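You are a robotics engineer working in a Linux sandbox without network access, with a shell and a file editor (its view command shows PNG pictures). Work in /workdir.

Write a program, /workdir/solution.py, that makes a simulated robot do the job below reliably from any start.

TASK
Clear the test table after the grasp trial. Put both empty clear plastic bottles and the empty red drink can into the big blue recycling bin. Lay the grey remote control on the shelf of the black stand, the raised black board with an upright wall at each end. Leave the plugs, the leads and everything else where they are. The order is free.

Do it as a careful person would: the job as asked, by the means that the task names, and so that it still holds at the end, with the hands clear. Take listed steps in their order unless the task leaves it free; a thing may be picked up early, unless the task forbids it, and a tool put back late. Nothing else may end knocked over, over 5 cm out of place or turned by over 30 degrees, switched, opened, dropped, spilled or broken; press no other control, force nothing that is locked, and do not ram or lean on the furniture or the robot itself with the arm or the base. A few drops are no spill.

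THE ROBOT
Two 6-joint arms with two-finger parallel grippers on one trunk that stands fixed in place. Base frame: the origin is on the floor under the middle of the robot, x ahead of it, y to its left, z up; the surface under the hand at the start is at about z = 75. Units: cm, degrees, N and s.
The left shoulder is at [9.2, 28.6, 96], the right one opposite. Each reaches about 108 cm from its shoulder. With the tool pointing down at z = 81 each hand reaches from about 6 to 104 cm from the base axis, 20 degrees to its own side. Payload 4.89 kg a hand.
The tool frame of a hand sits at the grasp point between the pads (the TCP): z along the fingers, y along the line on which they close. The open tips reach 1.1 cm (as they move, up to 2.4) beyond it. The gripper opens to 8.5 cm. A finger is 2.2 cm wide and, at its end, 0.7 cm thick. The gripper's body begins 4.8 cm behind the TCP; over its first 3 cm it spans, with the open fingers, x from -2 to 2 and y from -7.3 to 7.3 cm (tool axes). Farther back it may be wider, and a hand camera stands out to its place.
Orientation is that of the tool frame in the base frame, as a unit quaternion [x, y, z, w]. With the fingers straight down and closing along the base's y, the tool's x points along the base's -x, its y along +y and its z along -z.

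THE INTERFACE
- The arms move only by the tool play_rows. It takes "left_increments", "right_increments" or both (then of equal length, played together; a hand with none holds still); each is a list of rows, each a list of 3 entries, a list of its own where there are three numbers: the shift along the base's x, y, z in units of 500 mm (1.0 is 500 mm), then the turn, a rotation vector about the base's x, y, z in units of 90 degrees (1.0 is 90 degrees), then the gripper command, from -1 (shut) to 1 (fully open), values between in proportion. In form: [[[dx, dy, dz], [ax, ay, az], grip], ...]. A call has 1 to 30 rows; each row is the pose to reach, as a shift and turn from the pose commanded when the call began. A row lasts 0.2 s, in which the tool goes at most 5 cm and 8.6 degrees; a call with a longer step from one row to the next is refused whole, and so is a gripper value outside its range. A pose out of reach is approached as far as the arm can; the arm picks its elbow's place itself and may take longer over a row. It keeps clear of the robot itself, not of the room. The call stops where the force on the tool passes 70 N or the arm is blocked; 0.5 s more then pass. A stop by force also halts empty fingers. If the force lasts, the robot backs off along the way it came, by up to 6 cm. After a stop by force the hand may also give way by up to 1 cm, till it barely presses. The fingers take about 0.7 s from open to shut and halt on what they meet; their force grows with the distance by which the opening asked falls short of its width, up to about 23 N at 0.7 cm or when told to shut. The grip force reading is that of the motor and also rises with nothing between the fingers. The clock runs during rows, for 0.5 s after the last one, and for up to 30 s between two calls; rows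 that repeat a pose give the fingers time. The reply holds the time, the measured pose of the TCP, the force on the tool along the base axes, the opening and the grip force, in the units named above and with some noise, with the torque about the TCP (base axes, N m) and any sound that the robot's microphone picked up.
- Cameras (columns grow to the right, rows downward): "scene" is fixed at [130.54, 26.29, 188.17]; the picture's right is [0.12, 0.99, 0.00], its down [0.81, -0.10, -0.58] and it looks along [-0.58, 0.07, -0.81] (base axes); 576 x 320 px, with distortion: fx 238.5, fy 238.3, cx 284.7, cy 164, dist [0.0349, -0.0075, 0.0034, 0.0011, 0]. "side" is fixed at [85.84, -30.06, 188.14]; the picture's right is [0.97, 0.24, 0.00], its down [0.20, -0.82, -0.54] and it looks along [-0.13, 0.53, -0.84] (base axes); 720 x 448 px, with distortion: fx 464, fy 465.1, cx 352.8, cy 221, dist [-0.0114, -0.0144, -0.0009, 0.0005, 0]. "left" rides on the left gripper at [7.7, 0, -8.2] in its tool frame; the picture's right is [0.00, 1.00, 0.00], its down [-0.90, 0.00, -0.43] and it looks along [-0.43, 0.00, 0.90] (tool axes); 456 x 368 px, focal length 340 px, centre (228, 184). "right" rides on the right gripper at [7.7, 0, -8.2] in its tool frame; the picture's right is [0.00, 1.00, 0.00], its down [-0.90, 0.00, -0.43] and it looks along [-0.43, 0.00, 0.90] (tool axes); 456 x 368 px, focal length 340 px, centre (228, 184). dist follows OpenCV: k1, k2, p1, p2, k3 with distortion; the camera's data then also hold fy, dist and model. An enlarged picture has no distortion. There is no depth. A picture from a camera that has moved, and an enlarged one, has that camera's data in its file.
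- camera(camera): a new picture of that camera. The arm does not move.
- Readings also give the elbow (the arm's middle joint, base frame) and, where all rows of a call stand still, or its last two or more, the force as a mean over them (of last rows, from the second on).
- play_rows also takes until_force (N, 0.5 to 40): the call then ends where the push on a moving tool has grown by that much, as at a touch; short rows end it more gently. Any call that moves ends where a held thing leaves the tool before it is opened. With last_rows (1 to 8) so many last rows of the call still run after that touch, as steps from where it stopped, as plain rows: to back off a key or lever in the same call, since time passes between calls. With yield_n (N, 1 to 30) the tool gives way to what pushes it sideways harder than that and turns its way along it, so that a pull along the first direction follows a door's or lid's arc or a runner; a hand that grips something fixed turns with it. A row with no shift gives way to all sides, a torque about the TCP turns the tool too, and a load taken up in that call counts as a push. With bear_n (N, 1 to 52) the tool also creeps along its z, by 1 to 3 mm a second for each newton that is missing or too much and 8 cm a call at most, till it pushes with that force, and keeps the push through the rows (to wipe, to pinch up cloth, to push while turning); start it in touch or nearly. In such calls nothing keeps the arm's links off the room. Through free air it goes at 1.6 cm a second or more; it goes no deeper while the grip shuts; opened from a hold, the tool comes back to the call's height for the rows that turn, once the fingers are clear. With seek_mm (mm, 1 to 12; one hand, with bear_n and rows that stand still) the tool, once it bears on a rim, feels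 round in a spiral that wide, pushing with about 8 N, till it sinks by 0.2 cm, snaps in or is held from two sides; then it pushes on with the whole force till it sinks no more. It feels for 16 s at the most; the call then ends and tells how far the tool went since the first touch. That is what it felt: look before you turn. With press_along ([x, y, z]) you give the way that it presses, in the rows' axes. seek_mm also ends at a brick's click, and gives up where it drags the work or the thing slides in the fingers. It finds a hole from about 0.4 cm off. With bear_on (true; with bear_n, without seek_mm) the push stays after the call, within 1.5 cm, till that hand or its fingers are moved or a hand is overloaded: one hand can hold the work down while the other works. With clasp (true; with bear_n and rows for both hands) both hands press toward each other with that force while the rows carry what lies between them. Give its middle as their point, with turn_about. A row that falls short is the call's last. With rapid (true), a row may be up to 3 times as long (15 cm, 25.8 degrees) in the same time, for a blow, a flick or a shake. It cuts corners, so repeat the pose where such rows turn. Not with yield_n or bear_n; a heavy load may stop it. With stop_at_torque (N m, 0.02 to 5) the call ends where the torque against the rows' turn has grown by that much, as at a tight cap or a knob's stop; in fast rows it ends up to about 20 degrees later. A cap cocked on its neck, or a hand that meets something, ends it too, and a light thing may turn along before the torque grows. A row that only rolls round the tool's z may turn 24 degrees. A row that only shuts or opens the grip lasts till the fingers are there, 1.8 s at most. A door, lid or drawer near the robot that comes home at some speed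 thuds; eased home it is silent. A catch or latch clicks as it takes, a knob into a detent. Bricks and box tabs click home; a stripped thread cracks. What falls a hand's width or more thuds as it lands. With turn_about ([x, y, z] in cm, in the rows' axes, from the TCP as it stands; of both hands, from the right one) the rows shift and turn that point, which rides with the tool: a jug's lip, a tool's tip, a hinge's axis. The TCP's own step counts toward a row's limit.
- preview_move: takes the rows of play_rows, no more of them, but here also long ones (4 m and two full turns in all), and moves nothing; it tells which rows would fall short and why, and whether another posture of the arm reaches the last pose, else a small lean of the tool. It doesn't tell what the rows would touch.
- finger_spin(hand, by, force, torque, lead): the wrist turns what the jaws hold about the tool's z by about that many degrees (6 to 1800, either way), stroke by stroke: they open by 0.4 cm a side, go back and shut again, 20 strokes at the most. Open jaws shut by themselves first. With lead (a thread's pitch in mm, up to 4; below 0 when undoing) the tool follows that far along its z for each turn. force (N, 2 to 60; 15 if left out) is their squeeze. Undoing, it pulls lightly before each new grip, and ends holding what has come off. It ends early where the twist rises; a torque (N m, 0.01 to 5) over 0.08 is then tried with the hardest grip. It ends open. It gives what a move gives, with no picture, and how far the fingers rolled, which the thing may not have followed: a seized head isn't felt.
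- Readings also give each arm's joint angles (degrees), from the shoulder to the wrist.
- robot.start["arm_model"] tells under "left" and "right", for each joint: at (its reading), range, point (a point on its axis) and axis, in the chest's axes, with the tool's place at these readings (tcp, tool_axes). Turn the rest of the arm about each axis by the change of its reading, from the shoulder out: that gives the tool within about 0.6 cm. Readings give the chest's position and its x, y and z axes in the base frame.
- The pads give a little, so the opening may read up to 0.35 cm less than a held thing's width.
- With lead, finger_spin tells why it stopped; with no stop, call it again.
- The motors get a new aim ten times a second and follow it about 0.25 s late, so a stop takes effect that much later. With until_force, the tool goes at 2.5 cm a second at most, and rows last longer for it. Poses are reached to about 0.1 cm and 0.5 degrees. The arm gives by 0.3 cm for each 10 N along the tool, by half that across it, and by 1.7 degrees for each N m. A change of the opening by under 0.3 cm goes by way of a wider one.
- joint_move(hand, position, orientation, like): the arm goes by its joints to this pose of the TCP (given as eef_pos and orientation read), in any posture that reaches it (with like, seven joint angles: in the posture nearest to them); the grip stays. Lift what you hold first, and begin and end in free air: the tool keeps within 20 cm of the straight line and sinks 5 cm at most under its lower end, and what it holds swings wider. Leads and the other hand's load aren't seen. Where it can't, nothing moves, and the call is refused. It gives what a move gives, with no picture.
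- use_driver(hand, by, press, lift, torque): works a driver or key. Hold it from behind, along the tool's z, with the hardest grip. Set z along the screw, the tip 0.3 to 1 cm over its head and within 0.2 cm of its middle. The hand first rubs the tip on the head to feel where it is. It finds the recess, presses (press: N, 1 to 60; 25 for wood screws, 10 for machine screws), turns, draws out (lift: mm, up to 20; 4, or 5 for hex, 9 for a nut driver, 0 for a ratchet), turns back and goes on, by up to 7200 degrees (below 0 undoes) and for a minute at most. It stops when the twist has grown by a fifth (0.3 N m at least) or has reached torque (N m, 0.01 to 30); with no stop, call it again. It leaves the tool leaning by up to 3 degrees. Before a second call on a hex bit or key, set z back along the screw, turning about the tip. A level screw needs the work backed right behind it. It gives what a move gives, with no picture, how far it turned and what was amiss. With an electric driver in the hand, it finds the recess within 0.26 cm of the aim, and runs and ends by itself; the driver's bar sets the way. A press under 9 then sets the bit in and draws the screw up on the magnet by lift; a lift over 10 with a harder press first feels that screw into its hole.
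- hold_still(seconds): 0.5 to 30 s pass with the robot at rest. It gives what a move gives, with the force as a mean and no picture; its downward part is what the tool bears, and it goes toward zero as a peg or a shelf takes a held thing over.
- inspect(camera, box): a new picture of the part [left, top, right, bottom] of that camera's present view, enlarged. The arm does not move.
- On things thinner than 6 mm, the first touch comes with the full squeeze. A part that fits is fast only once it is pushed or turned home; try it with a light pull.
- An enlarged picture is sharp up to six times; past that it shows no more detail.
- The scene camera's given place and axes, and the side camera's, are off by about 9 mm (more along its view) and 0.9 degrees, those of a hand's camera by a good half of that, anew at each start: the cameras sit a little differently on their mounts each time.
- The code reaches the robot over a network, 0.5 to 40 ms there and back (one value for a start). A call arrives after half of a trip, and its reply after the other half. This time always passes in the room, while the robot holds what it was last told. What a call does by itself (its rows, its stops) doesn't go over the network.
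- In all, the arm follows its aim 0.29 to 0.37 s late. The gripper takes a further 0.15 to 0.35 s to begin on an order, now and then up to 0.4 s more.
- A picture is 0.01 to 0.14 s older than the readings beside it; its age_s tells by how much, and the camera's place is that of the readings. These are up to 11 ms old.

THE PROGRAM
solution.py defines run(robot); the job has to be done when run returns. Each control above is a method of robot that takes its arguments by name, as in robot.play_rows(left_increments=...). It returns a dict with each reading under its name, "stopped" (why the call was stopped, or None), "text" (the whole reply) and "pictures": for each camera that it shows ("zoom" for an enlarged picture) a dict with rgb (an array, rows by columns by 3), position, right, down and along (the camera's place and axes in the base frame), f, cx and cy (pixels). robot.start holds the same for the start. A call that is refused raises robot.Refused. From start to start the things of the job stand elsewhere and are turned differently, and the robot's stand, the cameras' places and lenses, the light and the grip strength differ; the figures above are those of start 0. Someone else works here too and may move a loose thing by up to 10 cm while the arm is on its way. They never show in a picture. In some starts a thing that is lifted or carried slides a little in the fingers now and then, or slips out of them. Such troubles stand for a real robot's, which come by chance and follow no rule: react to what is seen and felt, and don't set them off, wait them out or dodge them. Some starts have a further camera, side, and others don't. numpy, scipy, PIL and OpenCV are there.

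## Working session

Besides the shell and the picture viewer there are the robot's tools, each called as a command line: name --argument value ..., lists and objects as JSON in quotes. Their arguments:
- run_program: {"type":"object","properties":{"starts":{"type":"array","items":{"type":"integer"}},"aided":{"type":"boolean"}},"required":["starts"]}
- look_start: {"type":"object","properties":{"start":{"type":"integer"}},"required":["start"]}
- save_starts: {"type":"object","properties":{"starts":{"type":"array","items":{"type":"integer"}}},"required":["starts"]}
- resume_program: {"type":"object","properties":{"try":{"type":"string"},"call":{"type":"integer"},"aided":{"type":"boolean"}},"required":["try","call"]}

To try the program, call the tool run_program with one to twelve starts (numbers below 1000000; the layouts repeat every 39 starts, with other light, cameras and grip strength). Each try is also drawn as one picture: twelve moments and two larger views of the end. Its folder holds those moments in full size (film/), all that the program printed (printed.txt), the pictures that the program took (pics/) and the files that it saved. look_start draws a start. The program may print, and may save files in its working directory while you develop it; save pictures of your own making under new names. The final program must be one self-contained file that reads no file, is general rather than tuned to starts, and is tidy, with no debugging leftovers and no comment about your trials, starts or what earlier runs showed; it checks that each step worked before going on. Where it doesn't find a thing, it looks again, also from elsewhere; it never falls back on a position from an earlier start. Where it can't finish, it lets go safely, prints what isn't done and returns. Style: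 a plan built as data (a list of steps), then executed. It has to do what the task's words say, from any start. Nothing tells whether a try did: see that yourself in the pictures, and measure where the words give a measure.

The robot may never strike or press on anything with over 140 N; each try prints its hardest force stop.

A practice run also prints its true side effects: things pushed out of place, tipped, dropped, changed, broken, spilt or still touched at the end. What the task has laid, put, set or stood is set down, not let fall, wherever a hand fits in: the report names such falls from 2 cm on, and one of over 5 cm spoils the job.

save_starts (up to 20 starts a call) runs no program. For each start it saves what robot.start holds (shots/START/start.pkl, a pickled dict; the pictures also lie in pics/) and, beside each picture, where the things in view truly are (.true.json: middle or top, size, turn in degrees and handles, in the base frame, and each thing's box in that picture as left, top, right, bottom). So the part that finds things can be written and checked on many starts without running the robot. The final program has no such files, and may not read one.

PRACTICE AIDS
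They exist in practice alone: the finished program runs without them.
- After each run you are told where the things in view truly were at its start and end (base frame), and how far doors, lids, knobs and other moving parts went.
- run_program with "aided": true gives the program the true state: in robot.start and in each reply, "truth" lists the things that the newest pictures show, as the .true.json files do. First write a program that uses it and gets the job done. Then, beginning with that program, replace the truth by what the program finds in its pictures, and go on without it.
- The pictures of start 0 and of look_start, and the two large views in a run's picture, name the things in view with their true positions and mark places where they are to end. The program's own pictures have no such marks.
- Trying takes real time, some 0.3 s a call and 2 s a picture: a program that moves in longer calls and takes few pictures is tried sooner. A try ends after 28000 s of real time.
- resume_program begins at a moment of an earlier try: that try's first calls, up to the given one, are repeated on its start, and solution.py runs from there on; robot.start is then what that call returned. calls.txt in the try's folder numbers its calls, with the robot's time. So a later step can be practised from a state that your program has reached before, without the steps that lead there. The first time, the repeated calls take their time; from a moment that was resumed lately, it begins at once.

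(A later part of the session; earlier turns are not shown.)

```bash
cd /workdir; ls; wc -l src/*.py; cat mk.sh; cat my/z_log.py; cat my/ed.py
```

```text
mk.sh
my
pics
runs
shots
solution.py
src
src_v0
start0
trace.txt
  153 src/a_kin.py
  248 src/b_world.py
  109 src/c_body.py
  360 src/d_grasp.py
  124 src/e_view.py
  196 src/f_find.py
   70 src/g_eyes.py
  411 src/h_work.py
   48 src/i_plan.py
   41 src/z_probe.py
 1760 total
#!/bin/bash
cd /workdir; cat src/[a-y]_*.py $1 > solution.py; python -c "import solution"


import pickle, sys
KINDS={'drink can':'can','water bottle':'bottle','remote control':'remote','recycling bin':'bin'}
LOG=[]; TRUE={}
class Spy:
    def __init__(s,robot): s.r,s.start,s.Refused,s.last,s.body=robot,robot.start,robot.Refused,None,None
    def __getattr__(s,name):
        def call(**k):
            r=getattr(s.r,name)(**k)
            if name in('camera','inspect'):
                f=sys._getframe(2); note=f.f_code.co_name; note=f.f_back.f_code.co_name if note=='look_at' else note
                LOG.append(dict(cam=k['camera'] if name=='camera' else 'zoom',note=note,reply=r,readings={a:b for a,b in W[0].body.readings.items() if a not in('pictures','truth')}))
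                for kind in set(KINDS.values()):
                    t=[t for t in r.get('truth',[]) if KINDS.get(t['name'])==kind]
                    if t: TRUE[kind]=t
            return r
        return call
W=[]
def yaw_of(t): return np.degrees(np.arctan2(t.axis[1],t.axis[0]))
def vs(t):
    s=f"{t.kind}{t.middle.round(1).tolist()}{'S' if t.standing else int(yaw_of(t))}".replace(' ','')
    if t.kind not in TRUE: return s
    u=min(TRUE[t.kind],key=lambda u:np.linalg.norm(u['centre'][:2]-t.middle[:2]))
    a=0 if t.standing else (yaw_of(t)-u['yaw']+(0 if t.kind=='remote' else 90)+180)%360-180
    if t.kind!='bottle': a=(a+90)%180-90
    return s+f" err {np.linalg.norm(u['centre'][:2]-t.middle[:2]):.1f} {a:.0f}d t{u['tilt']}"
import builtins,re
TRACE=open('trace.txt','w')
def say(*a,loud=False):
    line=' '.join(map(str,(f"{W[0].body.readings['time_s']:.0f} p{len(LOG)}",*a))); TRACE.write(line+'\n'); TRACE.flush()
    big=[float(x) for x in re.findall(r'err ([\d.]+)',line)]
    if loud or max(big,default=0)>(2 if 'search' in line else 0.7) or re.search('mount|MOVED|touch [2-9]|touch 1\.[5-9]|STOP(?!.*left the tool)',line): builtins.print(line[:200])
def print(*a): say(*a,loud=True)
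def after(cls,name,f):
    g=getattr(cls,name) if cls else globals()[name]
    def h(*a,**k):
        r=g(*a,**k); f(r,*a); return r
    h.__name__=name
    setattr(cls,name,h) if cls else globals().__setitem__(name,h)
_init=Worker.__init__
def init(s,robot): W.append(s); _init(s,robot)
Worker.__init__=init
def desc(p):
    if not p: return 'none'
    if isinstance(p,Swing): return f'swing {p.pick.hand[0]} {p.pick.score:.1f}'
    return ('relay ' if isinstance(p.destination,partial) else 'direct ')+f"{p.pick.hand[0]} t{np.degrees(np.arccos(-p.pick.goal[2,2])):.0f} {p.pick.score:.1f} {p.place.score:.1f}"
after(Worker,'examine',lambda r,s,t:say('exam',vs(t)))
after(Worker,'search',lambda r,s,k:say('search',' | '.join(vs(t) for t in s.world.things if not s.world.in_bin(t))))
after(Worker,'measure_bin',lambda r,s,*a:say(vs(bin_at(s.world.bin))))
after(Worker,'follow_bin',lambda r,s:r and say('BIN SEEMED MOVED'))
after(Worker,'lower',lambda r,s,k,reach:(r>0.8 or r<-0.5) and say(f'touch {r:.1f}',s.body.readings[reach.hand+'_finger_force']))
after(None,'fit_stand',lambda r,*a:say('stand',r[0][:2,3].round(1),np.degrees(r[0][1,0]).round(1),round(float(r[1]),2)))
after(None,'find_mount',lambda r,a,w:len(a)>4 and r[1]<0.88 and say('mount',len(a),round(r[1],2)))
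after(Body,'play',lambda r,s,h,p:r and 'changed by' not in r and say('STOP',r[:100]))
_shift,_swing,_run=Worker.shift,Worker.swing,run
def shift(s,t,m): say(' ',desc(m)); _shift(s,t,m)
def swing(s,t,m): say(' ',desc(m)); _swing(s,t,m)
Worker.shift,Worker.swing=shift,swing
def run(robot):
    try: _run(Spy(robot))
    finally:
        [print(l) for l in W[0].body.readings['text'].split('\n') if 'hardest' in l]
        pickle.dump(LOG,open('log.pkl','wb')); pickle.dump((W[0].whites if 0 else W[0].eyes.whites,W[0].eyes.mounts),open('eyes.pkl','wb'))
def sub(p,a,b):
    p='/workdir/src/'+[f for f in __import__('os').listdir('/workdir/src') if f.startswith(p+'_')][0]
    s=open(p).read(); assert s.count(a)==1,(p,s.count(a),a); open(p,'w').write(s.replace(a,b))
```

```bash
cd /workdir; cat src/h_work.py
```

```text
# ---------------------------------------------------------------- the work

WANTED = {"can": 1, "bottle": 2, "remote": 1}
CONVINCING = {"bottle": 0.26, "can": 0.22, "remote": 0.45, "bin": 0.15}  # the quality of a Sighting that is believed
SQUEEZE = {"bottle": 11, "can": 9, "remote": 16}  # N; empty bottles and cans are easily crushed
LOOKOUTS = PARKED + np.array([(0, 0, 0, 0, 0, 0), (0, 0, 0, 0, 20, 0), (0, 0, 0, 0, -20, 0), (-30, 10, 0, 20, 0, 0)])
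OVER_NEAR_TABLE = PARKED + np.array([(0, 0, 0, -22, 0, 0), (0, 0, 0, -16, -18, 0), (18, 0, 0, -20, 0, 0), (0, 0, 0, -24, -32, 0)])
VANTAGE_POINTS = np.array([(-14, -44, 0), (-52, -44, 0), (-56, -4, 0), (-56, 28, 0), (8, -44, 0), (-58, -84, 0), (0, 0, 25),
                           (-60, 64, 0), (-4, 34, 0)], float)  # from the foot of the stand's middle
OVER_THINGS, OVER_BIN = TABLE + 13, TABLE + BIN_HEIGHT + 2


def believed(sighting):
    return sighting is not None and sighting.quality > CONVINCING[sighting.thing.kind] and sighting.seen > 0.6


class Worker:
    """Looks, plans and acts, and checks what came of it."""

    def __init__(self, robot):
        self.body, self.world = Body(robot), World(floor=OVER_BIN)
        self.eyes = Eyes(robot, self.body)
        self.rng = np.random.default_rng(0)
        self.bin_home = None     # where the bin belongs
        self.scene_error = None  # of the bin's place as the scene camera sees it
        self.loads = {}          # for the hand that holds a thing, that thing's balls
        self.last_seen = None    # where to begin looking for a thing that is gone
        self.doubted = None      # where a thing last seemed to have been moved from
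        self.look_alikes = []

    # -- getting about

    def clearance(self, hand, joints):
        self.world.joints = {name: self.body.joints(name) for name in HANDS}
        return self.world.clearance(hand, joints, self.body.opening(hand), self.loads.get(hand))

    def at_rest(self):
        """The room as it is when the idle arm has been parked."""
        return replace(self.world, joints=dict.fromkeys(HANDS, PARKED))

    def travel(self, hand, joints):
        if np.abs(joints - self.body.joints(hand)).max() < 1:
            return
        path = find_path(self.body.joints(hand), joints, partial(self.clearance, hand), self.rng)
        if not path:
            raise Trouble("there is no free way")
        stopped = self.body.follow(hand, path)
        if by_slip(stopped) and (hand not in self.loads or self.body.holds(hand)):
            self.travel(hand, joints)
        elif stopped:
            raise Trouble(stopped)

    def park(self, hand):
        if np.abs(PARKED - self.body.joints(hand)).max() > 3:
            self.travel(hand, PARKED)

    def go_to(self, hand, pose):
        self.park(other(hand))
        self.travel(hand, solve_joints(hand, pose))

    # -- looking

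    def look_at(self, point, distance, tilt, avoid):
        """A view of the point by a free hand, unlike those to avoid, to which it is added. None where there is none."""
        postures = {hand: self.body.joints(hand) for hand in HANDS if hand not in self.loads}
        found = plan_view(self.at_rest(), postures, point, distance, tilt, avoid)
        if not found:
            return None
        hand, pose = found
        avoid.append(pose @ CAMERA)
        try:
            self.go_to(hand, pose)
        except Trouble:
            return None
        self.body.set_grip(hand, FULL_OPENING)
        return self.eyes.from_hand(hand)

    def missing(self):
        return [kind for kind, count in WANTED.items() if sum(t.kind == kind for t in self.world.things) < count]

    def waiting(self, kind):
        """The things of this kind that are not yet in their place, the most promising first."""
        things = [t for t in self.world.things if t.kind == kind and not self.world.in_place(t)]
        return sorted(things, key=lambda t: (t.setbacks, t.middle[0]))

    def sightings(self, view, kinds, known):
        """The believed Sightings outside the bin that are none of the known things, the best first."""
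        view.cover(map(shell, known))
        sightings = [s for s in sight_things(view, self.world, kinds) if believed(s) and not self.world.in_bin(s.thing)]
        return sorted(sightings, key=lambda sighting: -sighting.quality)

    def notice(self, view):
        """Adds the missing things that this view shows."""
        for sighting in self.sightings(view, self.missing(), self.world.things + self.look_alikes):
            thing = sighting.thing
            if thing.kind in self.missing() and all(np.linalg.norm(t.middle - thing.middle) > 4.5 for t in self.world.things):
                self.world.things.append(thing)

    def search(self, kinds):
        """Looks the table over from two sides, and into the bin, until a thing of these kinds is missing no more."""
        points = list(place_points(self.world.stand, VANTAGE_POINTS))
        if self.last_seen is not None:
            points = sorted([np.r_[self.last_seen[:2], TABLE], *points], key=lambda p: np.linalg.norm(p - self.last_seen))
        stations = [(point, []) for point in points]
        self.world.floor = OVER_THINGS
        try:
            for tilt in (24, 36):
                for point, avoid in stations:
                    if not set(kinds) & set(self.missing()):
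                        return
                    view = self.look_at(point, 52, tilt, avoid)
                    if view:
                        self.notice(view)
                self.look_alikes = []
                self.look_for_stray(kinds)
        finally:
            self.world.floor = TABLE

    def look_for_stray(self, kinds):
        """Adds a bottle or the can that slipped out of the fingers and is seen to have fallen into the bin."""
        kinds = [kind for kind in kinds if kind in self.missing() and kind != "remote"]
        if kinds and self.last_seen is not None and np.linalg.norm(self.last_seen[:2] - self.world.bin) < 2 * BIN_RIM:
            spot = self.new_in_bin(self.world.things)
            if spot is not None:
                self.world.things.append(Thing(kinds[0], frame(np.r_[spot, BIN_FLOOR + OUTLINES[kinds[0]][-1, 0]], Z, X)))

    def examine(self, thing):
        """Measures the thing's pose from close by, and forgets the thing when it is not there."""
        others, avoid = self.world.without(thing).things, []
        for _ in range(3):
            view = self.look_at(thing.middle, 32, 36 if thing.standing else 0, avoid)
            if not view:
                continue
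            sightings = self.sightings(view, [thing.kind], others) + [fit([view], thing)]
            sightings = [s for s in sightings if believed(s) and np.linalg.norm(s.thing.middle - thing.middle) < 16]
            if sightings:
                seen = max(sightings, key=lambda sighting: sighting.quality).thing
                centred = np.linalg.norm(seen.middle - thing.middle) < 3.8
                thing.pose, avoid = seen.pose, []
                if centred:
                    return
        self.world = self.world.without(thing)
        self.look_alikes.append(thing)
        raise Trouble(f"the {thing.kind} is not where it was seen")

    def measure_bin(self, guess=None, carried=False):
        """Measures the bin's place from above and returns the view. Where someone else has put it, it belongs."""
        before, avoid = self.world.bin, []
        if guess is not None:
            self.world = self.world.with_bin_at(guess)
        for distance in (42, 42, 55, 55):
            view = self.look_at(np.r_[self.world.bin, TABLE + BIN_HEIGHT], distance, 0, avoid)
            sighting = view and sight_bin([view])
            if believed(sighting):
                self.world = self.world.with_bin_at(sighting.thing.middle[:2])
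                if self.bin_home is not None and not carried and np.linalg.norm(self.world.bin - before) > 3:
                    self.bin_home = self.bin_home + self.world.bin - before
                return view
        self.world = self.world.with_bin_at(before)
        raise Trouble("the bin is not to be seen")

    def new_in_bin(self, known):
        """Where the bin is seen to hold something besides the known things, or None."""
        before, view = self.world.bin, self.measure_bin()
        view.cover(shell(thing) + np.r_[self.world.bin - before, 0] for thing in known)
        return stray_in_bin(view, self.world.bin)

    def bin_from_afar(self):
        """Where the scene camera sees the bin, or None."""
        sighting = sight_bin([self.eyes.from_afar(np.r_[self.world.bin, TABLE + BIN_HEIGHT / 2])])
        return sighting.thing.middle[:2] if sighting and sighting.cue > 0.3 else None

    def follow_bin(self):
        """Measures the bin anew if it seems to have been moved, and tells whether it did."""
        spot = self.bin_from_afar()
        if spot is None or self.scene_error is None or np.linalg.norm(spot - self.scene_error - self.world.bin) < 2.5:
            return False
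        self.measure_bin(guess=spot - self.scene_error)
        return True

    # -- handling

    def go_in(self, reach, thing):
        """Goes to the hover pose, makes sure that the thing is still there and goes on to the goal."""
        try:
            self.body.set_grip(reach.hand, reach.opening)
            self.go_to(reach.hand, reach.hover)
            false_alarm = self.doubted is not None and np.linalg.norm(self.doubted - thing.middle) < 1
            there = false_alarm or still_there(self.eyes.from_hand(reach.hand), thing)
            if there and self.body.glide(reach.hand, reach.goal, step=0.5, until_force=4):
                self.body.glide(reach.hand, reach.hover)
                raise Trouble("the hand met something on its way in")
        except Trouble:
            self.world.shunned.append(reach)
            raise
        if not there:
            self.doubted = thing.middle
            raise Trouble(f"the {thing.kind} seems to have been moved")

    def take(self, thing, grasp, reach):
        hand = reach.hand
        self.go_in(reach, thing)
        if not self.body.squeeze(hand, grasp.width, SQUEEZE[thing.kind]):
            self.world.shunned.append(reach)
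            self.body.set_grip(hand, reach.opening)
            self.body.glide(hand, reach.hover)
            raise Trouble(f"the fingers missed the {thing.kind}")
        self.world = self.world.without(thing)
        self.loads[hand] = load_of(thing.kind, grasp.held)
        self.body.glide(hand, shifted(reach.goal, 1.5 * Z), step=0.6)
        self.body.glide(hand, reach.hover, step=1.5)

    def check_hold(self, hand, kind):
        if not self.body.holds(hand):
            self.loads, self.last_seen = {}, self.body.pose(hand)[:3, 3]
            raise Trouble(f"the {kind} slipped out of the fingers")

    def carry(self, kind, transfer):
        """Brings the held thing to where it touches down: at its place or, failing that, where it was taken."""
        hand, reach, held, tried = transfer.place.hand, transfer.place, transfer.grasp.held, []
        for attempt in range(8):
            self.check_hold(hand, kind)
            if attempt:
                reach = attempt < 6 and transfer.destination(self.at_rest(), hand, kind, held, transfer.grasp.width, tried=tried)
                reach = reach or transfer.pick
            try:
                self.go_to(hand, reach.hover)
                if attempt < 2 and transfer.destination is reach_into_bin and self.follow_bin():
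                    continue
            except Trouble:
                self.check_hold(hand, kind)
                self.world.shunned.append(reach)
                continue
            self.check_hold(hand, kind)
            short = self.lower(kind, reach)
            if self.body.holds(hand) and (short < 2.5 or len(tried) > 2):
                return reach
            tried.append((reach.goal @ held)[:3, 3])
            self.body.glide(hand, reach.hover)
        raise Trouble(f"there is no place for the {kind}")

    def lower(self, kind, reach):
        """Lowers the held thing until it touches. Returns how far short of the goal that was."""
        hand = reach.hand
        if not self.body.glide(hand, shifted(reach.goal, 1.5 * Z), step=0.5, until_force=4):
            self.body.glide(hand, shifted(reach.goal, -0.8 * Z), step=0.15, until_force=2.5)
        if kind == "remote" and self.body.pose(hand)[2, 3] > reach.goal[2, 3] + 0.6:  # it hangs askew: lay it flat
            self.body.glide(hand, reach.goal, step=0.3, until_force=8)
        return self.body.pose(hand)[2, 3] - reach.goal[2, 3]

    def release(self, hand, opening, way_out):
        self.body.set_grip(hand, opening)
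        self.loads = {}
        start = self.body.pose(hand)
        self.body.glide(hand, shifted(start, 4 * unit(way_out)), step=1)
        self.body.glide(hand, shifted(start, way_out), step=2)

    def shift(self, thing, transfer):
        """Carries out a Transfer and looks at what came of it."""
        self.take(thing, transfer.grasp, transfer.pick)
        reach = self.carry(thing.kind, transfer)
        placed = Thing(thing.kind, reach.goal @ transfer.grasp.held)
        self.world.things.append(placed)
        self.last_seen = placed.middle
        self.release(reach.hand, reach.opening, (reach.hover - self.body.pose(reach.hand))[:3, 3])
        if self.world.in_bin(placed):
            if self.new_in_bin(self.world.things[:-1]) is None:
                self.world.things.pop()
                raise Trouble(f"the {thing.kind} is not to be seen in the bin")
        elif self.world.in_place(placed):
            self.examine(placed)

    def swing(self, remote, swing):
        hand = swing.pick.hand
        self.go_in(swing.pick, remote)
        self.body.glide(hand, shifted(swing.pick.goal, swing.stroke), step=0.5, until_force=10)
        self.body.glide(hand, shifted(self.body.pose(hand), -0.08 * swing.stroke), step=1)
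        self.body.glide(hand, shifted(self.body.pose(hand), 6 * Z))
        remote.pose = swing.outcome

    def move_bin(self, spot, reach):
        """Pinches the bin's rim and carries it just above the table."""
        hand = reach.hand
        self.go_in(reach, bin_at(self.world.bin))
        self.body.set_grip(hand, 0)
        self.body.glide(hand, shifted(reach.goal, 0.6 * Z), step=0.3)
        for corner in bin_route(self.world.bin, spot)[1:]:
            if self.body.glide(hand, shifted(reach.goal, np.r_[corner - self.world.bin, 0.6]), step=0.5, until_force=10):
                break
        self.body.glide(hand, shifted(self.body.pose(hand), -0.6 * Z), step=0.3)
        self.world = self.world.with_bin_at(self.world.bin + (self.body.pose(hand) - reach.goal)[:2, 3])
        self.release(hand, reach.opening, 7 * Z)
        self.measure_bin(carried=True)

    def let_go(self):
        """Sets whatever is still held down on what is under it."""
        for hand in list(self.loads):
            start = self.body.pose(hand)
            self.body.glide(hand, shifted(start, (TABLE - start[2, 3]) * Z), step=0.5, until_force=3)
            self.last_seen = self.body.pose(hand)[:3, 3]
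            self.release(hand, min(self.body.opening(hand) + 2, FULL_OPENING), start[:3, 3] - self.last_seen + 2 * Z)

    def advance(self, thing):
        """One move toward bringing the thing to its place."""
        self.last_seen = thing.middle
        self.follow_bin()
        self.examine(thing)
        if self.world.in_place(thing):
            return
        move = plan_job(self.at_rest(), thing)
        if isinstance(move, Swing):
            self.swing(thing, move)
        elif move:
            self.shift(thing, move)
        else:
            self.measure_bin()
            spot = find_bin_spot(self.at_rest(), thing, self.bin_home)
            if spot is None:
                self.world.shunned = []
                thing.setbacks += 2
                raise Trouble(f"the {thing.kind} is out of reach")
            self.move_bin(spot, plan_bin_move(self.at_rest(), spot))

    # -- the steps of the plan; each returns at once when its aim has been reached before

    def calibrate(self):
        self.stand_clear()
        for hand in HANDS:
            for posture in OVER_NEAR_TABLE:
                if hand not in self.eyes.calibrated:
                    self.travel(hand, posture)
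                    self.eyes.from_hand(hand)
            self.park(hand)

    def overviews(self):
        """Wide views of the table, time after time from other postures."""
        for posture in LOOKOUTS:
            for hand in HANDS:
                self.travel(hand, posture)
            yield [self.eyes.from_hand(hand) for hand in HANDS] + [self.eyes.from_afar()]

    def find_bin(self):
        for views in self.overviews():
            sighting = sight_bin(views)
            if sighting and sighting.cue > 0.3:
                self.world.bin = sighting.thing.middle[:2]
                from_afar = self.bin_from_afar()
                self.measure_bin()
                self.bin_home, self.world.floor = self.world.bin, OVER_THINGS
                self.scene_error = None if from_afar is None else from_afar - self.world.bin
                return
        raise Trouble("the bin is not to be seen")

    def find_stand(self):
        for views in self.overviews():
            rough, avoid = rough_stand(views), []
            shelf = place_points(rough, np.array([(-12, 0, SHELF_HEIGHT)]))[0]
            close = [view for view in (self.look_at(shelf, 55, 30, avoid) for _ in range(2)) if view]
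            pose, quality = fit_stand(close + views[:2], rough)
            if quality > 0.2:
                self.world.stand = pose
                return
        raise Trouble("the stand is not to be seen")

    def find_things(self):
        self.search(WANTED)
        if self.missing():
            raise Trouble("not seen: " + ", ".join(self.missing()))

    def deliver(self, kind, count):
        """Works until so many things of this kind are in their place."""
        self.world.shunned = []
        for thing in self.world.things:
            thing.setbacks = 0
        for _ in range(24):
            if sum(t.kind == kind and self.world.in_place(t) for t in self.world.things) >= count:
                return
            if not self.waiting(kind):
                self.search([kind])
                if kind in self.missing() and not self.waiting(kind):
                    raise Trouble(f"the {kind} is not to be seen")
                continue
            thing = self.waiting(kind)[0]
            try:
                self.advance(thing)
            except Trouble as trouble:
                print(f"{trouble}; trying again")
                self.let_go()
                thing.setbacks += 1
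                if all(t.setbacks >= 6 for t in self.waiting(kind) + [thing]):
                    raise
        raise Trouble("too many attempts")

    def restore_bin(self):
        for _ in range(6):
            if np.linalg.norm(self.world.bin - self.bin_home) < 2.5:
                return
            try:
                self.measure_bin()
                way_back = plan_bin_return(self.at_rest(), self.bin_home)
                if way_back:
                    self.move_bin(*way_back)
            except Trouble as trouble:
                print(f"{trouble}; trying again")
        raise Trouble("the bin cannot be brought back")

    def stand_clear(self):
        for hand in sorted(HANDS, key=lambda hand: -self.body.pose(hand)[2, 3]):
            self.park(hand)
```

```bash
cd /workdir; cat src/i_plan.py src/c_body.py; cat runs/018_start52/printed.txt; cat runs/018_start52/trace.txt; cat runs/018_start54/trace.txt
```

```text
# ---------------------------------------------------------------- the plan

@dataclass
class Step:
    aim: str
    action: callable
    essential: bool = False  # the later steps cannot do without it


PLAN = [
    Step("calibrate the hand cameras", Worker.calibrate, essential=True),
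    Step("find the recycling bin", Worker.find_bin, essential=True),
    Step("find the black stand", Worker.find_stand, essential=True),
    Step("find the bottles, the can and the remote", Worker.find_things),
    Step("put the can into the bin", partial(Worker.deliver, kind="can", count=1)),
    Step("put one bottle into the bin", partial(Worker.deliver, kind="bottle", count=1)),
    Step("put the other bottle into the bin", partial(Worker.deliver, kind="bottle", count=2)),
    Step("lay the remote on the shelf", partial(Worker.deliver, kind="remote", count=1)),
    Step("leave the bin where it belongs", Worker.restore_bin),
    Step("bring the hands clear", Worker.stand_clear),
]


def execute(worker, steps):
    """Carries the steps out. Returns those that are not done, each with the reason."""
    undone = []
    for i, step in enumerate(steps):
        try:
            step.action(worker)
        except Trouble as trouble:
            undone.append((step, trouble))
            if step.essential:
                return undone + [(later, "not begun") for later in steps[i + 1:]]
    return undone


def run(robot):
    worker, steps = Worker(robot), PLAN
    for _ in range(3):
        undone = execute(worker, steps)
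        if not undone:
            print("All is done.")
            return
        steps = PLAN[PLAN.index(undone[0][0]):]
    for step, reason in undone:
        print(f"Not done: {step.aim} ({reason})")


# ---------------------------------------------------------------- driving the robot

GRIP_STIFFNESS = 28.0  # N for each cm by which the asked opening falls short of a thing's width


class Trouble(Exception):
    """A step did not work as planned."""


def pose_line(a, b, shares):
    """The poses that lie these shares of the way from a to b."""
    turn = Rotation.from_matrix(b[:3, :3] @ a[:3, :3].T).as_rotvec()
    poses = shifted(a, np.outer(shares, b[:3, 3] - a[:3, 3]))
    poses[:, :3, :3] = Rotation.from_rotvec(np.outer(shares, turn)).as_matrix() @ a[:3, :3]
    return poses


def steps_of(poses):
    """The shift and the turn from each pose to the next."""
    turns = Rotation.from_matrix(poses[1:, :3, :3] @ np.swapaxes(poses[:-1, :3, :3], 1, 2))
    return np.linalg.norm(np.diff(poses[:, :3, 3], axis=0), axis=1), np.degrees(turns.magnitude())


def eased(rows):
    """Shares of a way of so many full-speed rows, with a soft start and end."""
    speeds = np.r_[0.35, 0.7, np.ones(max(int(np.ceil(rows - 2.1)), 0)), 0.7, 0.35] if rows > 1 else np.ones(2)
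    return np.cumsum(speeds) / speeds.sum()


def by_slip(stopped):
    return bool(stopped) and "left the tool" in stopped


class Body:
    """The robot's readings and moves, in poses and joint angles."""

    def __init__(self, robot):
        self.robot, self.readings = robot, dict(robot.start)
        self.grip = {hand: FULL_OPENING for hand in HANDS}

    def pose(self, hand):
        pose = np.eye(4)
        pose[:3, :3] = Rotation.from_quat(self.readings[hand + "_orientation"]).as_matrix()
        pose[:3, 3] = self.readings[hand + "_eef_pos"]
        return pose

    def joints(self, hand):
        return np.delete(np.array(self.readings[hand + "_joint angles"], float), 2)

    def opening(self, hand):
        return self.readings[hand + "_opening"]

    def force(self, hand, seconds=0.5):
        self.readings.update(self.robot.hold_still(seconds=seconds))
        return np.array(self.readings[hand + "_mean force"])

    def play(self, hand, poses, **options):
        """Goes through the poses, one for each row. Returns why it was stopped, or None."""
        for first in range(0, len(poses), 30):
            here, part = self.pose(hand), poses[first:first + 30]
            shifts = (part[:, :3, 3] - here[:3, 3]) / 50
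            turns = Rotation.from_matrix(part[:, :3, :3] @ here[:3, :3].T).as_rotvec(degrees=True) / 90
            grip = 2 * self.grip[hand] / FULL_OPENING - 1
            rows = [[shift.tolist(), turn.tolist(), grip] for shift, turn in zip(shifts, turns)]
            try:
                self.readings.update(self.robot.play_rows(**{hand + "_increments": rows}, **options))
            except self.robot.Refused as refusal:
                raise Trouble(f"a move was refused: {refusal}") from refusal
            if self.readings["stopped"]:
                return self.readings["stopped"]
        return None

    def glide(self, hand, goal, step=2.5, **options):
        """A straight move of the tool, by at most step cm in a row."""
        shift, turn = steps_of(np.array([self.pose(hand), goal]))
        stopped = self.play(hand, pose_line(self.pose(hand), goal, eased(max(shift[0] / step, turn[0] / 6))), **options)
        return self.glide(hand, goal, step) if by_slip(stopped) and not options else stopped

    def follow(self, hand, path):
        """A move through joint waypoints."""
        rows = []
        for a, b in zip(path, path[1:]):
            line = joint_line(a, b, 0.5)
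            shifts, turns = steps_of(tool_pose(hand, line))
            effort = np.r_[0, np.cumsum(np.maximum.reduce([shifts / 4, turns / 7, np.abs(np.diff(line, axis=0)).max(1) / 8]))]
            shares = np.interp(eased(effort[-1]) * effort[-1], effort, np.linspace(0, 1, len(line)))
            rows.append(tool_pose(hand, a + np.outer(shares, b - a)))
        return self.play(hand, np.concatenate(rows + [rows[-1][-1:]] * 2))

    def set_grip(self, hand, opening):
        if opening != self.grip[hand]:
            self.grip[hand] = float(opening)
            self.play(hand, np.array([self.pose(hand)] * 2))

    def squeeze(self, hand, width, force):
        """Closes on a thing of about this width with about this force. Tells whether something is held."""
        asked = width - force / GRIP_STIFFNESS
        while asked > max(width - 1.3, 0):
            self.set_grip(hand, asked)
            missing = force - self.readings[hand + "_finger_force"]
            if missing < 0.25 * force:
                return self.opening(hand) < width + 0.6
            asked -= max(missing / GRIP_STIFFNESS, 0.08)
        return False

    def holds(self, hand):
        return self.readings[hand + "_finger_force"] > 2
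solution.py:1752: SyntaxWarning: invalid escape sequence '\.'
  if loud or max(big,default=0)>(2 if 'search' in line else 0.7) or re.search('mount|MOVED|touch [2-9]|touch 1\.[5-9]|STOP(?!.*left the tool)',line): builtins.print(line[:200])
384 p41 touch 1.6 0.2
386 p41 the remote slipped out of the fingers; trying again
402 p42 All is done.
26 p9 bin[31.7,-1.0,75.0]S err 0.4 0d t0
42 p14 stand [97.1 14.4] -0.9 0.61
55 p17 search remote[98.4,-30.7,76.0]85 err 0.8 -1d t0 | bottle[83.3,-20.1,78.2]-111 err 0.5 -1d t90 | bottle[69.4,-35.0,78.2]147 err 0.1 -1d t90 | can[65.4,11.6,81.1]S err 0.5 0d t0
59 p19 exam can[65.4,12.0,81.1]S err 0.1 0d t0
59 p19   direct l t24 2.4 1.6
111 p22 bin[31.9,-1.7,75.0]S err 0.3 0d t0
121 p24 exam bottle[69.5,-35.1,78.2]147 err 0.2 -1d t90
121 p24   relay r t0 2.3 2.3
173 p27 exam bottle[34.4,-24.4,85.2]S err 0.2 0d t0
173 p27   direct l t12 2.4 2.3
233 p30 bin[32.0,-1.5,75.0]S err 0.4 0d t0
246 p32 exam bottle[83.3,-19.6,78.2]-110 err 0.2 0d t90
246 p32   direct r t44 2.1 2.1
296 p34 touch -0.8 10.2
308 p35 bin[33.1,-2.1,75.0]S err 0.4 0d t0
316 p37 exam remote[98.4,-30.1,76.0]86 err 0.2 -0d t0
316 p37   swing r -3.3
350 p40 exam remote[94.2,-27.2,76.0]40 err 0.1 -0d t0
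350 p40   direct r t32 2.3 1.8
383 p41 STOP stopped in row 15 (right hand): the held thing left the tool; the commanded pose is now the measured
384 p41 touch 1.6 0.2
386 p41 the remote slipped out of the fingers; trying again
396 p42 search remote[82.6,14.9,101.6]85 err 0.5 -0d t0
402 p42 All is done.
26 p9 bin[35.2,-24.7,75.0]S err 0.3 0d t0
40 p14 stand [ 88.  -74.6] -7.0 -0.12
64 p19 stand [ 88.7 -74.6] -7.0 -0.16
87 p24 stand [97.5 15.1] 0.0 0.77
102 p27 search remote[104.0,-31.2,76.0]112 err 0.4 0d t0 | bottle[83.3,-19.6,78.2]-110 err 0.2 0d t90 | bottle[69.7,-34.7,78.2]148 err 0.4 -0d t90 | can[51.6,22.3,81.1]S err 0.3 0d t0
106 p29 exam can[51.6,22.1,81.1]S err 0.2 0d t0
106 p29   direct l t24 2.4 2.1
168 p32 bin[35.2,-24.7,75.0]S err 0.3 0d t0
173 p34 exam bottle[69.5,-34.7,78.2]148 err 0.2 -0d t90
173 p34   relay r t0 2.3 1.2
218 p37 exam bottle[35.4,-48.7,85.2]S err 0.1 0d t0
218 p37   direct r t12 2.3 2.1
273 p40 bin[35.3,-25.1,75.0]S err 0.1 0d t0
278 p42 exam bottle[83.2,-19.7,78.2]-111 err 0.1 -0d t90
278 p42   relay r t0 1.2 1.7
320 p45 exam bottle[52.5,8.4,85.2]S err 0.2 0d t0
320 p45   direct r t12 2.4 2.1
372 p48 bin[35.4,-24.9,75.0]S err 0.2 0d t0
383 p50 exam remote[103.8,-31.6,76.0]112 err 0.1 0d t0
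390 p51 bin[35.0,-24.9,75.0]S err 0.3 0d t0
439 p53 bin[32.9,1.1,75.0]S err 0.1 0d t0
447 p55 exam remote[103.8,-31.5,76.0]112 err 0.0 0d t0
447 p55   swing r -3.4
479 p58 exam remote[100.2,-36.2,76.0]149 err 0.0 -0d t0
479 p58   direct r t40 2.2 2.0
507 p59 STOP stopped in row 13 (right hand): the held thing left the tool; the commanded pose is now the measured
510 p59 touch 1.7 0.2
511 p59 the remote slipped out of the fingers; trying again
521 p60 search remote[82.6,14.3,101.6]84 err 0.3 0d t0
527 p61 bin[32.6,1.5,75.0]S err 0.4 0d t0
573 p63 bin[34.4,-24.3,75.0]S err 0.3 0d t0
576 p63 All is done.
```

```bash
cd /workdir; cat src/d_grasp.py
```

```text
# ---------------------------------------------------------------- choosing grasps and places

CAP = 9.1    # from a bottle's middle to the middle of its cap
GOOD = 2.0   # the score of a transfer with room to spare


@dataclass
class Grasp:
    """One way to take a thing."""
    held: np.ndarray    # the thing's pose in the tool frame
    width: float        # between the pads when they hold it
    opening: float      # on the way there
    cost: float
    tools: np.ndarray   # the tool poses that give this grasp


@dataclass
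class Reach:
    """A straight way in, from a hover pose to the goal, and back."""
    hand: str
    hover: np.ndarray
    goal: np.ndarray
    opening: float
    score: float


def tilted_tool(point, along, tilt, flip):
    """A tool that closes across the level direction along, its wrist tilted over toward that side."""
    c, s = np.cos(np.radians(tilt)), np.sin(np.radians(tilt))
    return frame(point, flip * (s * Z - c * along), -c * Z - s * along)


def grasps_of(thing):
    """The ways in which a thing can be taken as it lies or stands."""
    grasps = []

    def add(tools, width, opening, cost):
        tools = tools.reshape(-1, 4, 4)
        grasps.append(Grasp(np.linalg.inv(tools[0]) @ thing.pose, width, opening, cost, tools))

    for flip in (1, -1):
        if thing.standing:
            point, width = (CAP + 0.6, 3.1) if thing.kind == "bottle" else (3.0, 6.6)
            for tilt in (0, 12, 24, 32)[flip < 0:]:
                tools = tilted_tool(thing.middle + point * Z, level(np.arange(0, 360, 15.0)), tilt, flip)
                add(tools, width, FULL_OPENING, tilt / 40)
        elif thing.kind == "remote":
            for offset, tilt in grid(np.arange(-5.4, 5.5, 1.8), np.arange(-48, 49, 8)).T:
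                tool = tilted_tool(thing.middle + offset * thing.axis, thing.axis, tilt, flip)
                tool = shifted(tool, -(tip_reach(5.3) - 0.5) * tool[:3, 2])
                low = tool[2, 3] + tip_reach(5.3) * tool[2, 2] - 1.1 * abs(tool[2, 0])
                tool = shifted(tool, (thing.middle[2] - REMOTE_THICKNESS / 2 + 0.3 - low) * Z)
                add(tool, 5.3, FULL_OPENING, (offset / 4) ** 2 + abs(tilt) / 60)
        else:
            holds = [(CAP, 3.1, 0), (1.5, 6.4, 1)] if thing.kind == "bottle" else [(2, 6.6, 0), (-2, 6.6, 0)]
            for (point, width, cost), tilt in itertools.product(holds, (56, 50, 44, 38, 28, 15, 0)):
                tool = tilted_tool(thing.middle + point * thing.axis, np.sign(point) * thing.axis, tilt, flip)
                add(shifted(tool, -0.8 * tool[:3, 2]), width, min(width + 4, FULL_OPENING), cost + tilt / 100)
    return grasps


def load_of(kind, held):
    """The held thing's balls in the tool frame."""
    return np.c_[place_points(held, BALLS[kind][:, :3]), BALLS[kind][:, 3]]


def best_reach(world, hand, goals, ways_out, opening, load=None, costs=0.0, enough=1.2):
    """Of the goals with their straight ways out, the one with the most room and the least cost."""
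    hovers = shifted(goals, ways_out)
    shares = np.array([0, 0.08, 0.2, 0.35, 0.5, 0.75, 1])
    joints = solve_joints(hand, shifted(goals[:, None], shares[:, None] * (hovers - goals)[:, None, :3, 3]))
    joints[np.abs(np.diff(joints, axis=1)).max((1, 2)) > 45] = np.nan
    costs = costs + np.maximum(22 - joints[..., 2].min(1), 0) / 10 + np.abs(joints[:, 0, 5]) / 400
    for reach in world.shunned:
        if reach.hand == hand:
            costs = np.where(np.abs(joints[:, 0] - solve_joints(hand, reach.goal))[:, :5].max(1) < 15, np.inf, costs)
    order = np.flatnonzero(np.isfinite(costs))
    order, best = order[np.argsort(costs[order])], None
    for first in range(0, len(order), 200):
        some = order[first:first + 200]
        if best and 2 * enough - costs[some[0]] <= best.score:
            break
        room = np.full(len(some), float(enough))
        for i in range(len(shares)):
            fits = room > 0
            spare = world.clearance(hand, joints[some[fits], i], opening, load)
            room[fits] = np.minimum(room[fits], np.where(spare > 0, spare + 0.3 * shares[i], spare))
        scores = np.where(room > 0, 2 * room - costs[some], -np.inf)
        if scores.max() > (best.score if best else -np.inf):
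            i = some[scores.argmax()]
            best = Reach(hand, hovers[i], goals[i], opening, scores.max())
    return best


def reach_to_pick(world, hand, thing, grasp):
    ways_out = 9 * unit(Z - grasp.tools[:, :3, 2])
    return best_reach(world.without(thing), hand, grasp.tools, ways_out, grasp.opening)


def resting(kind, held, feet, turn):
    """The poses of a held thing that is set down on these points: the remote flat, the others upright."""
    if kind == "remote":
        return frame(feet + REMOTE_THICKNESS / 2 * Z, level(turn), Z * -np.sign(held[2, 2]))
    up = Z if kind == "bottle" else Z * -np.sign(held[2, 0])
    return frame(feet + OUTLINES[kind][-1, 0] * Z, up, level(turn))


def best_place(world, hand, kind, held, opening, poses, way_out, costs=0.0):
    """The best Reach that brings the held thing to one of these poses. way_out: so far up and so far back."""
    goals = poses @ np.linalg.inv(held)
    load = load_of(kind, shifted(held, 1.5 * goals[0, 2, :3]))  # raised, since it is meant to touch what is under it
    return best_reach(world, hand, goals, way_out[0] * Z - way_out[1] * goals[:, :3, 2], opening, load, costs)


def reach_into_bin(world, hand, kind, held, width, tried=()):
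    """Where to stand a bottle or the can in the bin: near the wall, which leaves room for the others."""
    ring, bearing, turn = grid((5.0, 4.2), np.arange(0, 360, 15), np.arange(0, 360, 15))
    feet = np.r_[world.bin, BIN_FLOOR] + ring[:, None] * level(bearing)
    costs = 5.0 - ring
    for thing in filter(world.in_bin, world.things):
        costs = costs + np.abs(np.linalg.norm((feet - thing.middle)[:, :2], axis=1) - 8.7) / 2
    for point in tried:
        costs = costs + np.maximum(7 - np.linalg.norm((feet - point)[:, :2], axis=1), 0)
    poses, opening, way_out = resting(kind, held, feet, turn), min(width + 2, FULL_OPENING), (BIN_HEIGHT + 3, 0)
    reach = best_place(world, hand, kind, held, opening, poses, way_out, costs)
    if not reach and kind == "can" and any(map(world.in_bin, world.things)):  # the hand has to ease the bottles aside
        reach = best_place(world.outside_bin(), hand, kind, held, opening, poses, way_out, costs)
    return reach


def reach_onto_shelf(world, hand, kind, held, width, tried=()):
    """Where to lay the remote, all of it well inside the shelf's edges."""
    x, y, turn = grid(np.arange(-20, 13, 2.5), np.arange(-10, 11, 2.5), np.arange(0, 360, 12))
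    poses = resting(kind, held, np.c_[x, y, np.full(len(x), SHELF_HEIGHT)], turn)
    corners = np.abs(place_points(poses, BALLS[kind][:, :3])).max(1) + 1.05
    border = np.minimum(SHELF_LENGTH / 2 - corners[:, 0], SHELF_WIDTH / 2 - corners[:, 1])
    poses, costs = world.stand @ poses[border > 2], np.maximum(6 - border[border > 2], 0) / 3
    for point in tried:
        costs = costs + np.maximum(7 - np.linalg.norm(poses[:, :2, 3] - point[:2], axis=1), 0)
    return best_place(world, hand, kind, held, FULL_OPENING, poses, (5, 3), costs)


def reach_onto_table(world, hand, kind, held, width, spot, tried=()):
    """How to set a thing down on this spot of the table."""
    poses = resting(kind, held, np.r_[spot, TABLE], np.arange(0, 360, 10.0))
    return best_place(world, hand, kind, held, FULL_OPENING, poses, (5, 6))


DESTINATIONS = {"bottle": reach_into_bin, "can": reach_into_bin, "remote": reach_onto_shelf}


@dataclass
class Transfer:
    """Taking a thing and setting it down."""
    grasp: Grasp
    pick: Reach
    place: Reach
    destination: callable  # finds the place anew when something has changed

    @property
    def score(self):
        return self.pick.score - self.grasp.cost + self.place.score


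def plan_picks(world, thing):
    """The (grasp, reach) pairs with which the thing can be taken, the best first."""
    picks = [(grasp, reach_to_pick(world, hand, thing, grasp)) for grasp in grasps_of(thing) for hand in HANDS]
    return sorted(((g, p) for g, p in picks if p), key=lambda gp: gp[0].cost - gp[1].score)[:40]


def plan_transfer(world, thing, picks, destination):
    best = None
    for grasp, pick in picks:
        if best and pick.score - grasp.cost + 2.0 <= best.score:
            break
        place = destination(world.without(thing), pick.hand, thing.kind, grasp.held, grasp.width)
        if place and (best is None or Transfer(grasp, pick, place, destination).score > best.score):
            best = Transfer(grasp, pick, place, destination)
    return best


def plan_delivery(world, thing):
    return plan_transfer(world, thing, plan_picks(world, thing), DESTINATIONS[thing.kind])


def plan_relay(world, thing, picks):
    """A transfer to a bare spot of the table from which the thing is easy to deliver, or None."""
    spots = place_points(world.stand, np.c_[BARE_SPOTS, np.zeros(len(BARE_SPOTS))])
    rest = world.without(thing)
    spots = spots[rest.distance(spots + 6 * Z) > (13 if thing.kind == "remote" else 9)]
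    ways = np.linalg.norm(spots - thing.middle, axis=1) + 0.5 * np.linalg.norm(spots[:, :2] - world.bin, axis=1)
    for spot in spots[np.argsort(ways)]:
        relay = plan_transfer(world, thing, picks[:12], partial(reach_onto_table, spot=spot[:2]))
        if relay and relay.score > min(GOOD, picks[0][1].score - picks[0][0].cost + 1):
            onward = plan_delivery(rest, Thing(thing.kind, relay.place.goal @ relay.grasp.held))
            if onward and onward.score > GOOD:
                return relay
    return None


@dataclass
class Swing:
    """A pull with the shut fingertips that swings one end of the remote toward the robot."""
    pick: Reach
    stroke: np.ndarray
    outcome: np.ndarray  # the remote's likely pose after it


def plan_swing(world, remote, toward):
    """How to hook the far side of the remote near one end and draw that end toward this shoulder."""
    away = np.cross(Z, remote.axis)
    away *= np.sign(away @ (remote.middle - toward))
    turn, tilt, low, along = grid(np.arange(-72, 73, 8), (15, 25, 33, 40, 46), (0.5,), (6.0, 6.7, 7.3))
    lean = level(np.degrees(np.arctan2(-away[1], -away[0])) + turn)
    finger = np.array([(x, y, tip_reach(0) - back) for x in (-1.1, 1.1) for y in (-0.7, 0.7) for back in np.arange(0, 3, 0.1)])
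    options = []
    for end, flip, hand in itertools.product((1, -1), (1, -1), HANDS):
        tools = tilted_tool(np.zeros(3), lean, tilt[:, None], flip)
        points = place_points(tools, finger)
        rise = low - points[..., 2].min(1)
        nearest = np.where(points[..., 2] + rise[:, None] < REMOTE_THICKNESS, points @ away, np.inf).min(1)
        sideways = OUTLINES["remote"][:, 1].max() + 0.55 - nearest
        tip = end * along - tip_reach(0) * tools[:, :3, 2] @ remote.axis
        goals = shifted(tools, remote.middle + np.outer(tip, remote.axis) + np.outer(sideways, away)
                        + np.outer(rise - REMOTE_THICKNESS / 2, Z))
        pivot = remote.middle - 6 * end * remote.axis
        spin = turned(42 * np.cross(away, end * remote.axis))
        outcome = shifted(spin @ shifted(remote.pose, -pivot), pivot)
        stroke = (outcome - remote.pose)[:3] @ (6.5 * end, 0, 0, 1) - 0.55 * away
        costs = abs(turn) / 45 + tilt / 60 + 2 * low + along / 2
        for share in (0.5, 1):
            after = solve_joints(hand, shifted(goals, share * stroke))
            raised = solve_joints(hand, shifted(goals, share * stroke + 6 * Z))
            fits = np.minimum(*(world.without(remote).clearance(hand, q, 0) for q in (after, raised))) > 0.2
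            costs = np.where(fits, costs, np.inf)
        ways_out = 7 * unit(Z - 0.3 * tools[:, :3, 2] * (1, 1, 0))
        reach = best_reach(world.without(remote), hand, goals, ways_out, 0, costs=costs)
        if reach:
            gain = np.linalg.norm(remote.middle - toward) - np.linalg.norm(place_points(outcome, np.array([[6.0 * end, 0, 0]])) - toward)
            options.append((reach.score + gain / 2, Swing(reach, stroke, outcome)))
    return max(options, key=lambda option: option[0])[1] if options else None


def best_move(world, thing):
    """A Transfer that delivers the thing, else a Transfer or Swing that prepares that, else None."""
    picks = plan_picks(world, thing)
    direct = plan_transfer(world, thing, picks, DESTINATIONS[thing.kind])
    if direct and direct.score > GOOD:
        return direct
    if thing.kind == "remote":
        shoulders = [SHOULDER * mirror for mirror in HANDS.values()]
        toward = min(shoulders, key=lambda s: np.linalg.norm(s - thing.middle))
        swing = plan_swing(world, thing, toward)
        onward = swing and plan_delivery(world.without(thing), Thing("remote", swing.outcome))
        if onward and (not direct or onward.score > direct.score + 1.5):
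            return swing
        if direct:
            return direct
    return picks and plan_relay(world, thing, picks) or direct


def plan_job(world, thing):
    """The best move to whose beginning the arm has a free way, or None."""
    for _ in range(5):
        move = best_move(world, thing)
        if not move:
            break
        pick = move.pick
        clearance = partial(world.clearance, pick.hand, opening=pick.opening)
        if find_path(PARKED, solve_joints(pick.hand, pick.hover), clearance, np.random.default_rng(0)):
            return move
        world = replace(world, shunned=world.shunned + [pick])
    return None


LANE = 32.0  # the bin is carried along the table's near edge, with its middle at this x


def bin_route(start, end):
    """Corners of the bin's way from one spot to another."""
    corners = [start, np.array([LANE, start[1]]), np.array([LANE, end[1]]), end]
    return corners if abs(end[1] - start[1]) > 6 else [start, end]


def plan_bin_move(world, spot):
    """The Reach for pinching the bin's rim and carrying it to this spot, or None."""
    route = bin_route(world.bin, spot)
    stations = np.concatenate([np.linspace(a, b, int(np.linalg.norm(b - a) / 4) + 2) for a, b in zip(route, route[1:])])
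    outside = world.outside_bin()
    ring = np.concatenate([(BIN_FOOT + 0.6 + 2 * h / BIN_HEIGHT) * level(np.arange(0, 360, 10.0)) + (TABLE + h) * Z for h in (1, 10, 26)])
    rooms = [replace(outside, bin=None).distance(ring + np.r_[station, 0]).min() for station in stations]
    if min(rooms) < min(1.0, rooms[0] - 0.1, rooms[-1] - 0.1) or rooms[-1] < 0:
        return None
    bearing, flip = grid(np.arange(0, 360, 15), (1, -1))
    down = unit(-Z - 0.08 * level(bearing))
    tools = frame(np.r_[world.bin, TABLE + BIN_HEIGHT - 0.8] + (BIN_RIM - 0.55) * level(bearing),
                  flip[:, None] * level(bearing + 90), down)
    best = None
    for hand in HANDS:
        moved = [shifted(tools, np.r_[station - world.bin, 0]) for station in stations]
        joints = np.array([solve_joints(hand, poses) for poses in moved + [shifted(moved[-1], 7 * Z)]])
        room = np.min([replace(outside, bin=station).clearance(hand, q, 5)
                       for station, q in zip([*stations, spot], joints)], 0)
        smooth = np.abs(np.diff(joints, axis=0)).max((0, 2)) < 40
        costs = np.where(smooth & (room > 0), np.maximum(1 - room, 0) + np.abs(np.cos(np.radians(bearing))) / 2, np.inf)
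        reach = best_reach(outside, hand, tools, 7 * Z, 5, costs=costs)
        if reach and (best is None or reach.score > best.score):
            best = reach
    return best


def plan_bin_return(world, home):
    """The spot at or just before the bin's own place to which it can be brought back, and the Reach for that."""
    for spot in home - np.outer((0, 1, 2), (1, 0)):
        reach = plan_bin_move(world, spot)
        if reach:
            return spot, reach
    return None


def find_bin_spot(world, thing, home):
    """A spot for the bin that frees the way for this thing and from which it can be brought back, or None."""
    for shift in (26, -26, 34, -34, 18, -18, 44, -44):
        spot = np.array([LANE, world.bin[1] - shift * np.sign(world.bin[1])])
        trial = world.with_bin_at(spot)
        if plan_bin_move(world, spot) and plan_bin_return(replace(trial, things=[]), home) and plan_job(trial, thing):
            return spot
    return None


CAMERA = frame((7.7, 0, -8.2), Y, unit(np.array([-0.4304, 0, 0.9027])))  # in the tool frame: x right, z along its view


def plan_view(world, postures, point, distance, tilt, avoid=()):
    """The hand and the tool pose that show the point from about this distance and tilt, unlike the views to avoid."""
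    far, lean, heading, roll = grid((1, 1.3, 1.7), range(0, 61, 12), range(0, 360, 24), range(0, 360, 30))
    along = np.sin(np.radians(lean))[:, None] * level(heading) - np.cos(np.radians(lean))[:, None] * Z
    right = unit(np.cross(along, level(roll)))
    eyes = point - (distance * far)[:, None] * along
    sights = eyes[:, None] + np.linspace(0.1, 0.9, 16)[:, None] * (point - eyes)[:, None]
    others = replace(world, things=[t for t in world.things if np.linalg.norm(t.middle - point) > 4])
    hidden = (others.distance(sights) < 1.2).any(1)
    costs = np.abs(lean - tilt) + 60 * (far - 1) + 200 * hidden
    costs += sum(30 * (along @ seen[:3, 2] > 0.9) + 30 * (right @ seen[:3, 0] > 0.35) for seen in avoid)
    tools = frame(eyes, right, along) @ np.linalg.inv(CAMERA)
    best, least = None, np.inf
    for hand, posture in postures.items():
        joints = solve_joints(hand, tools)
        total = costs + 0.1 * np.linalg.norm((joints - posture) * SWEEP, axis=1) - 10 * (np.abs(posture - PARKED).max() > 3)
        total += np.maximum(25 - joints[:, 2], 0)
        order = np.argsort(total)[:np.isfinite(total).sum()]
        for some in np.array_split(order, len(order) // 150 + 1):
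            free = some[world.clearance(hand, joints[some]) > 2]
            if len(free):
                if total[free[0]] < least:
                    best, least = (hand, tools[free[0]]), total[free[0]]
                break
    return best
```

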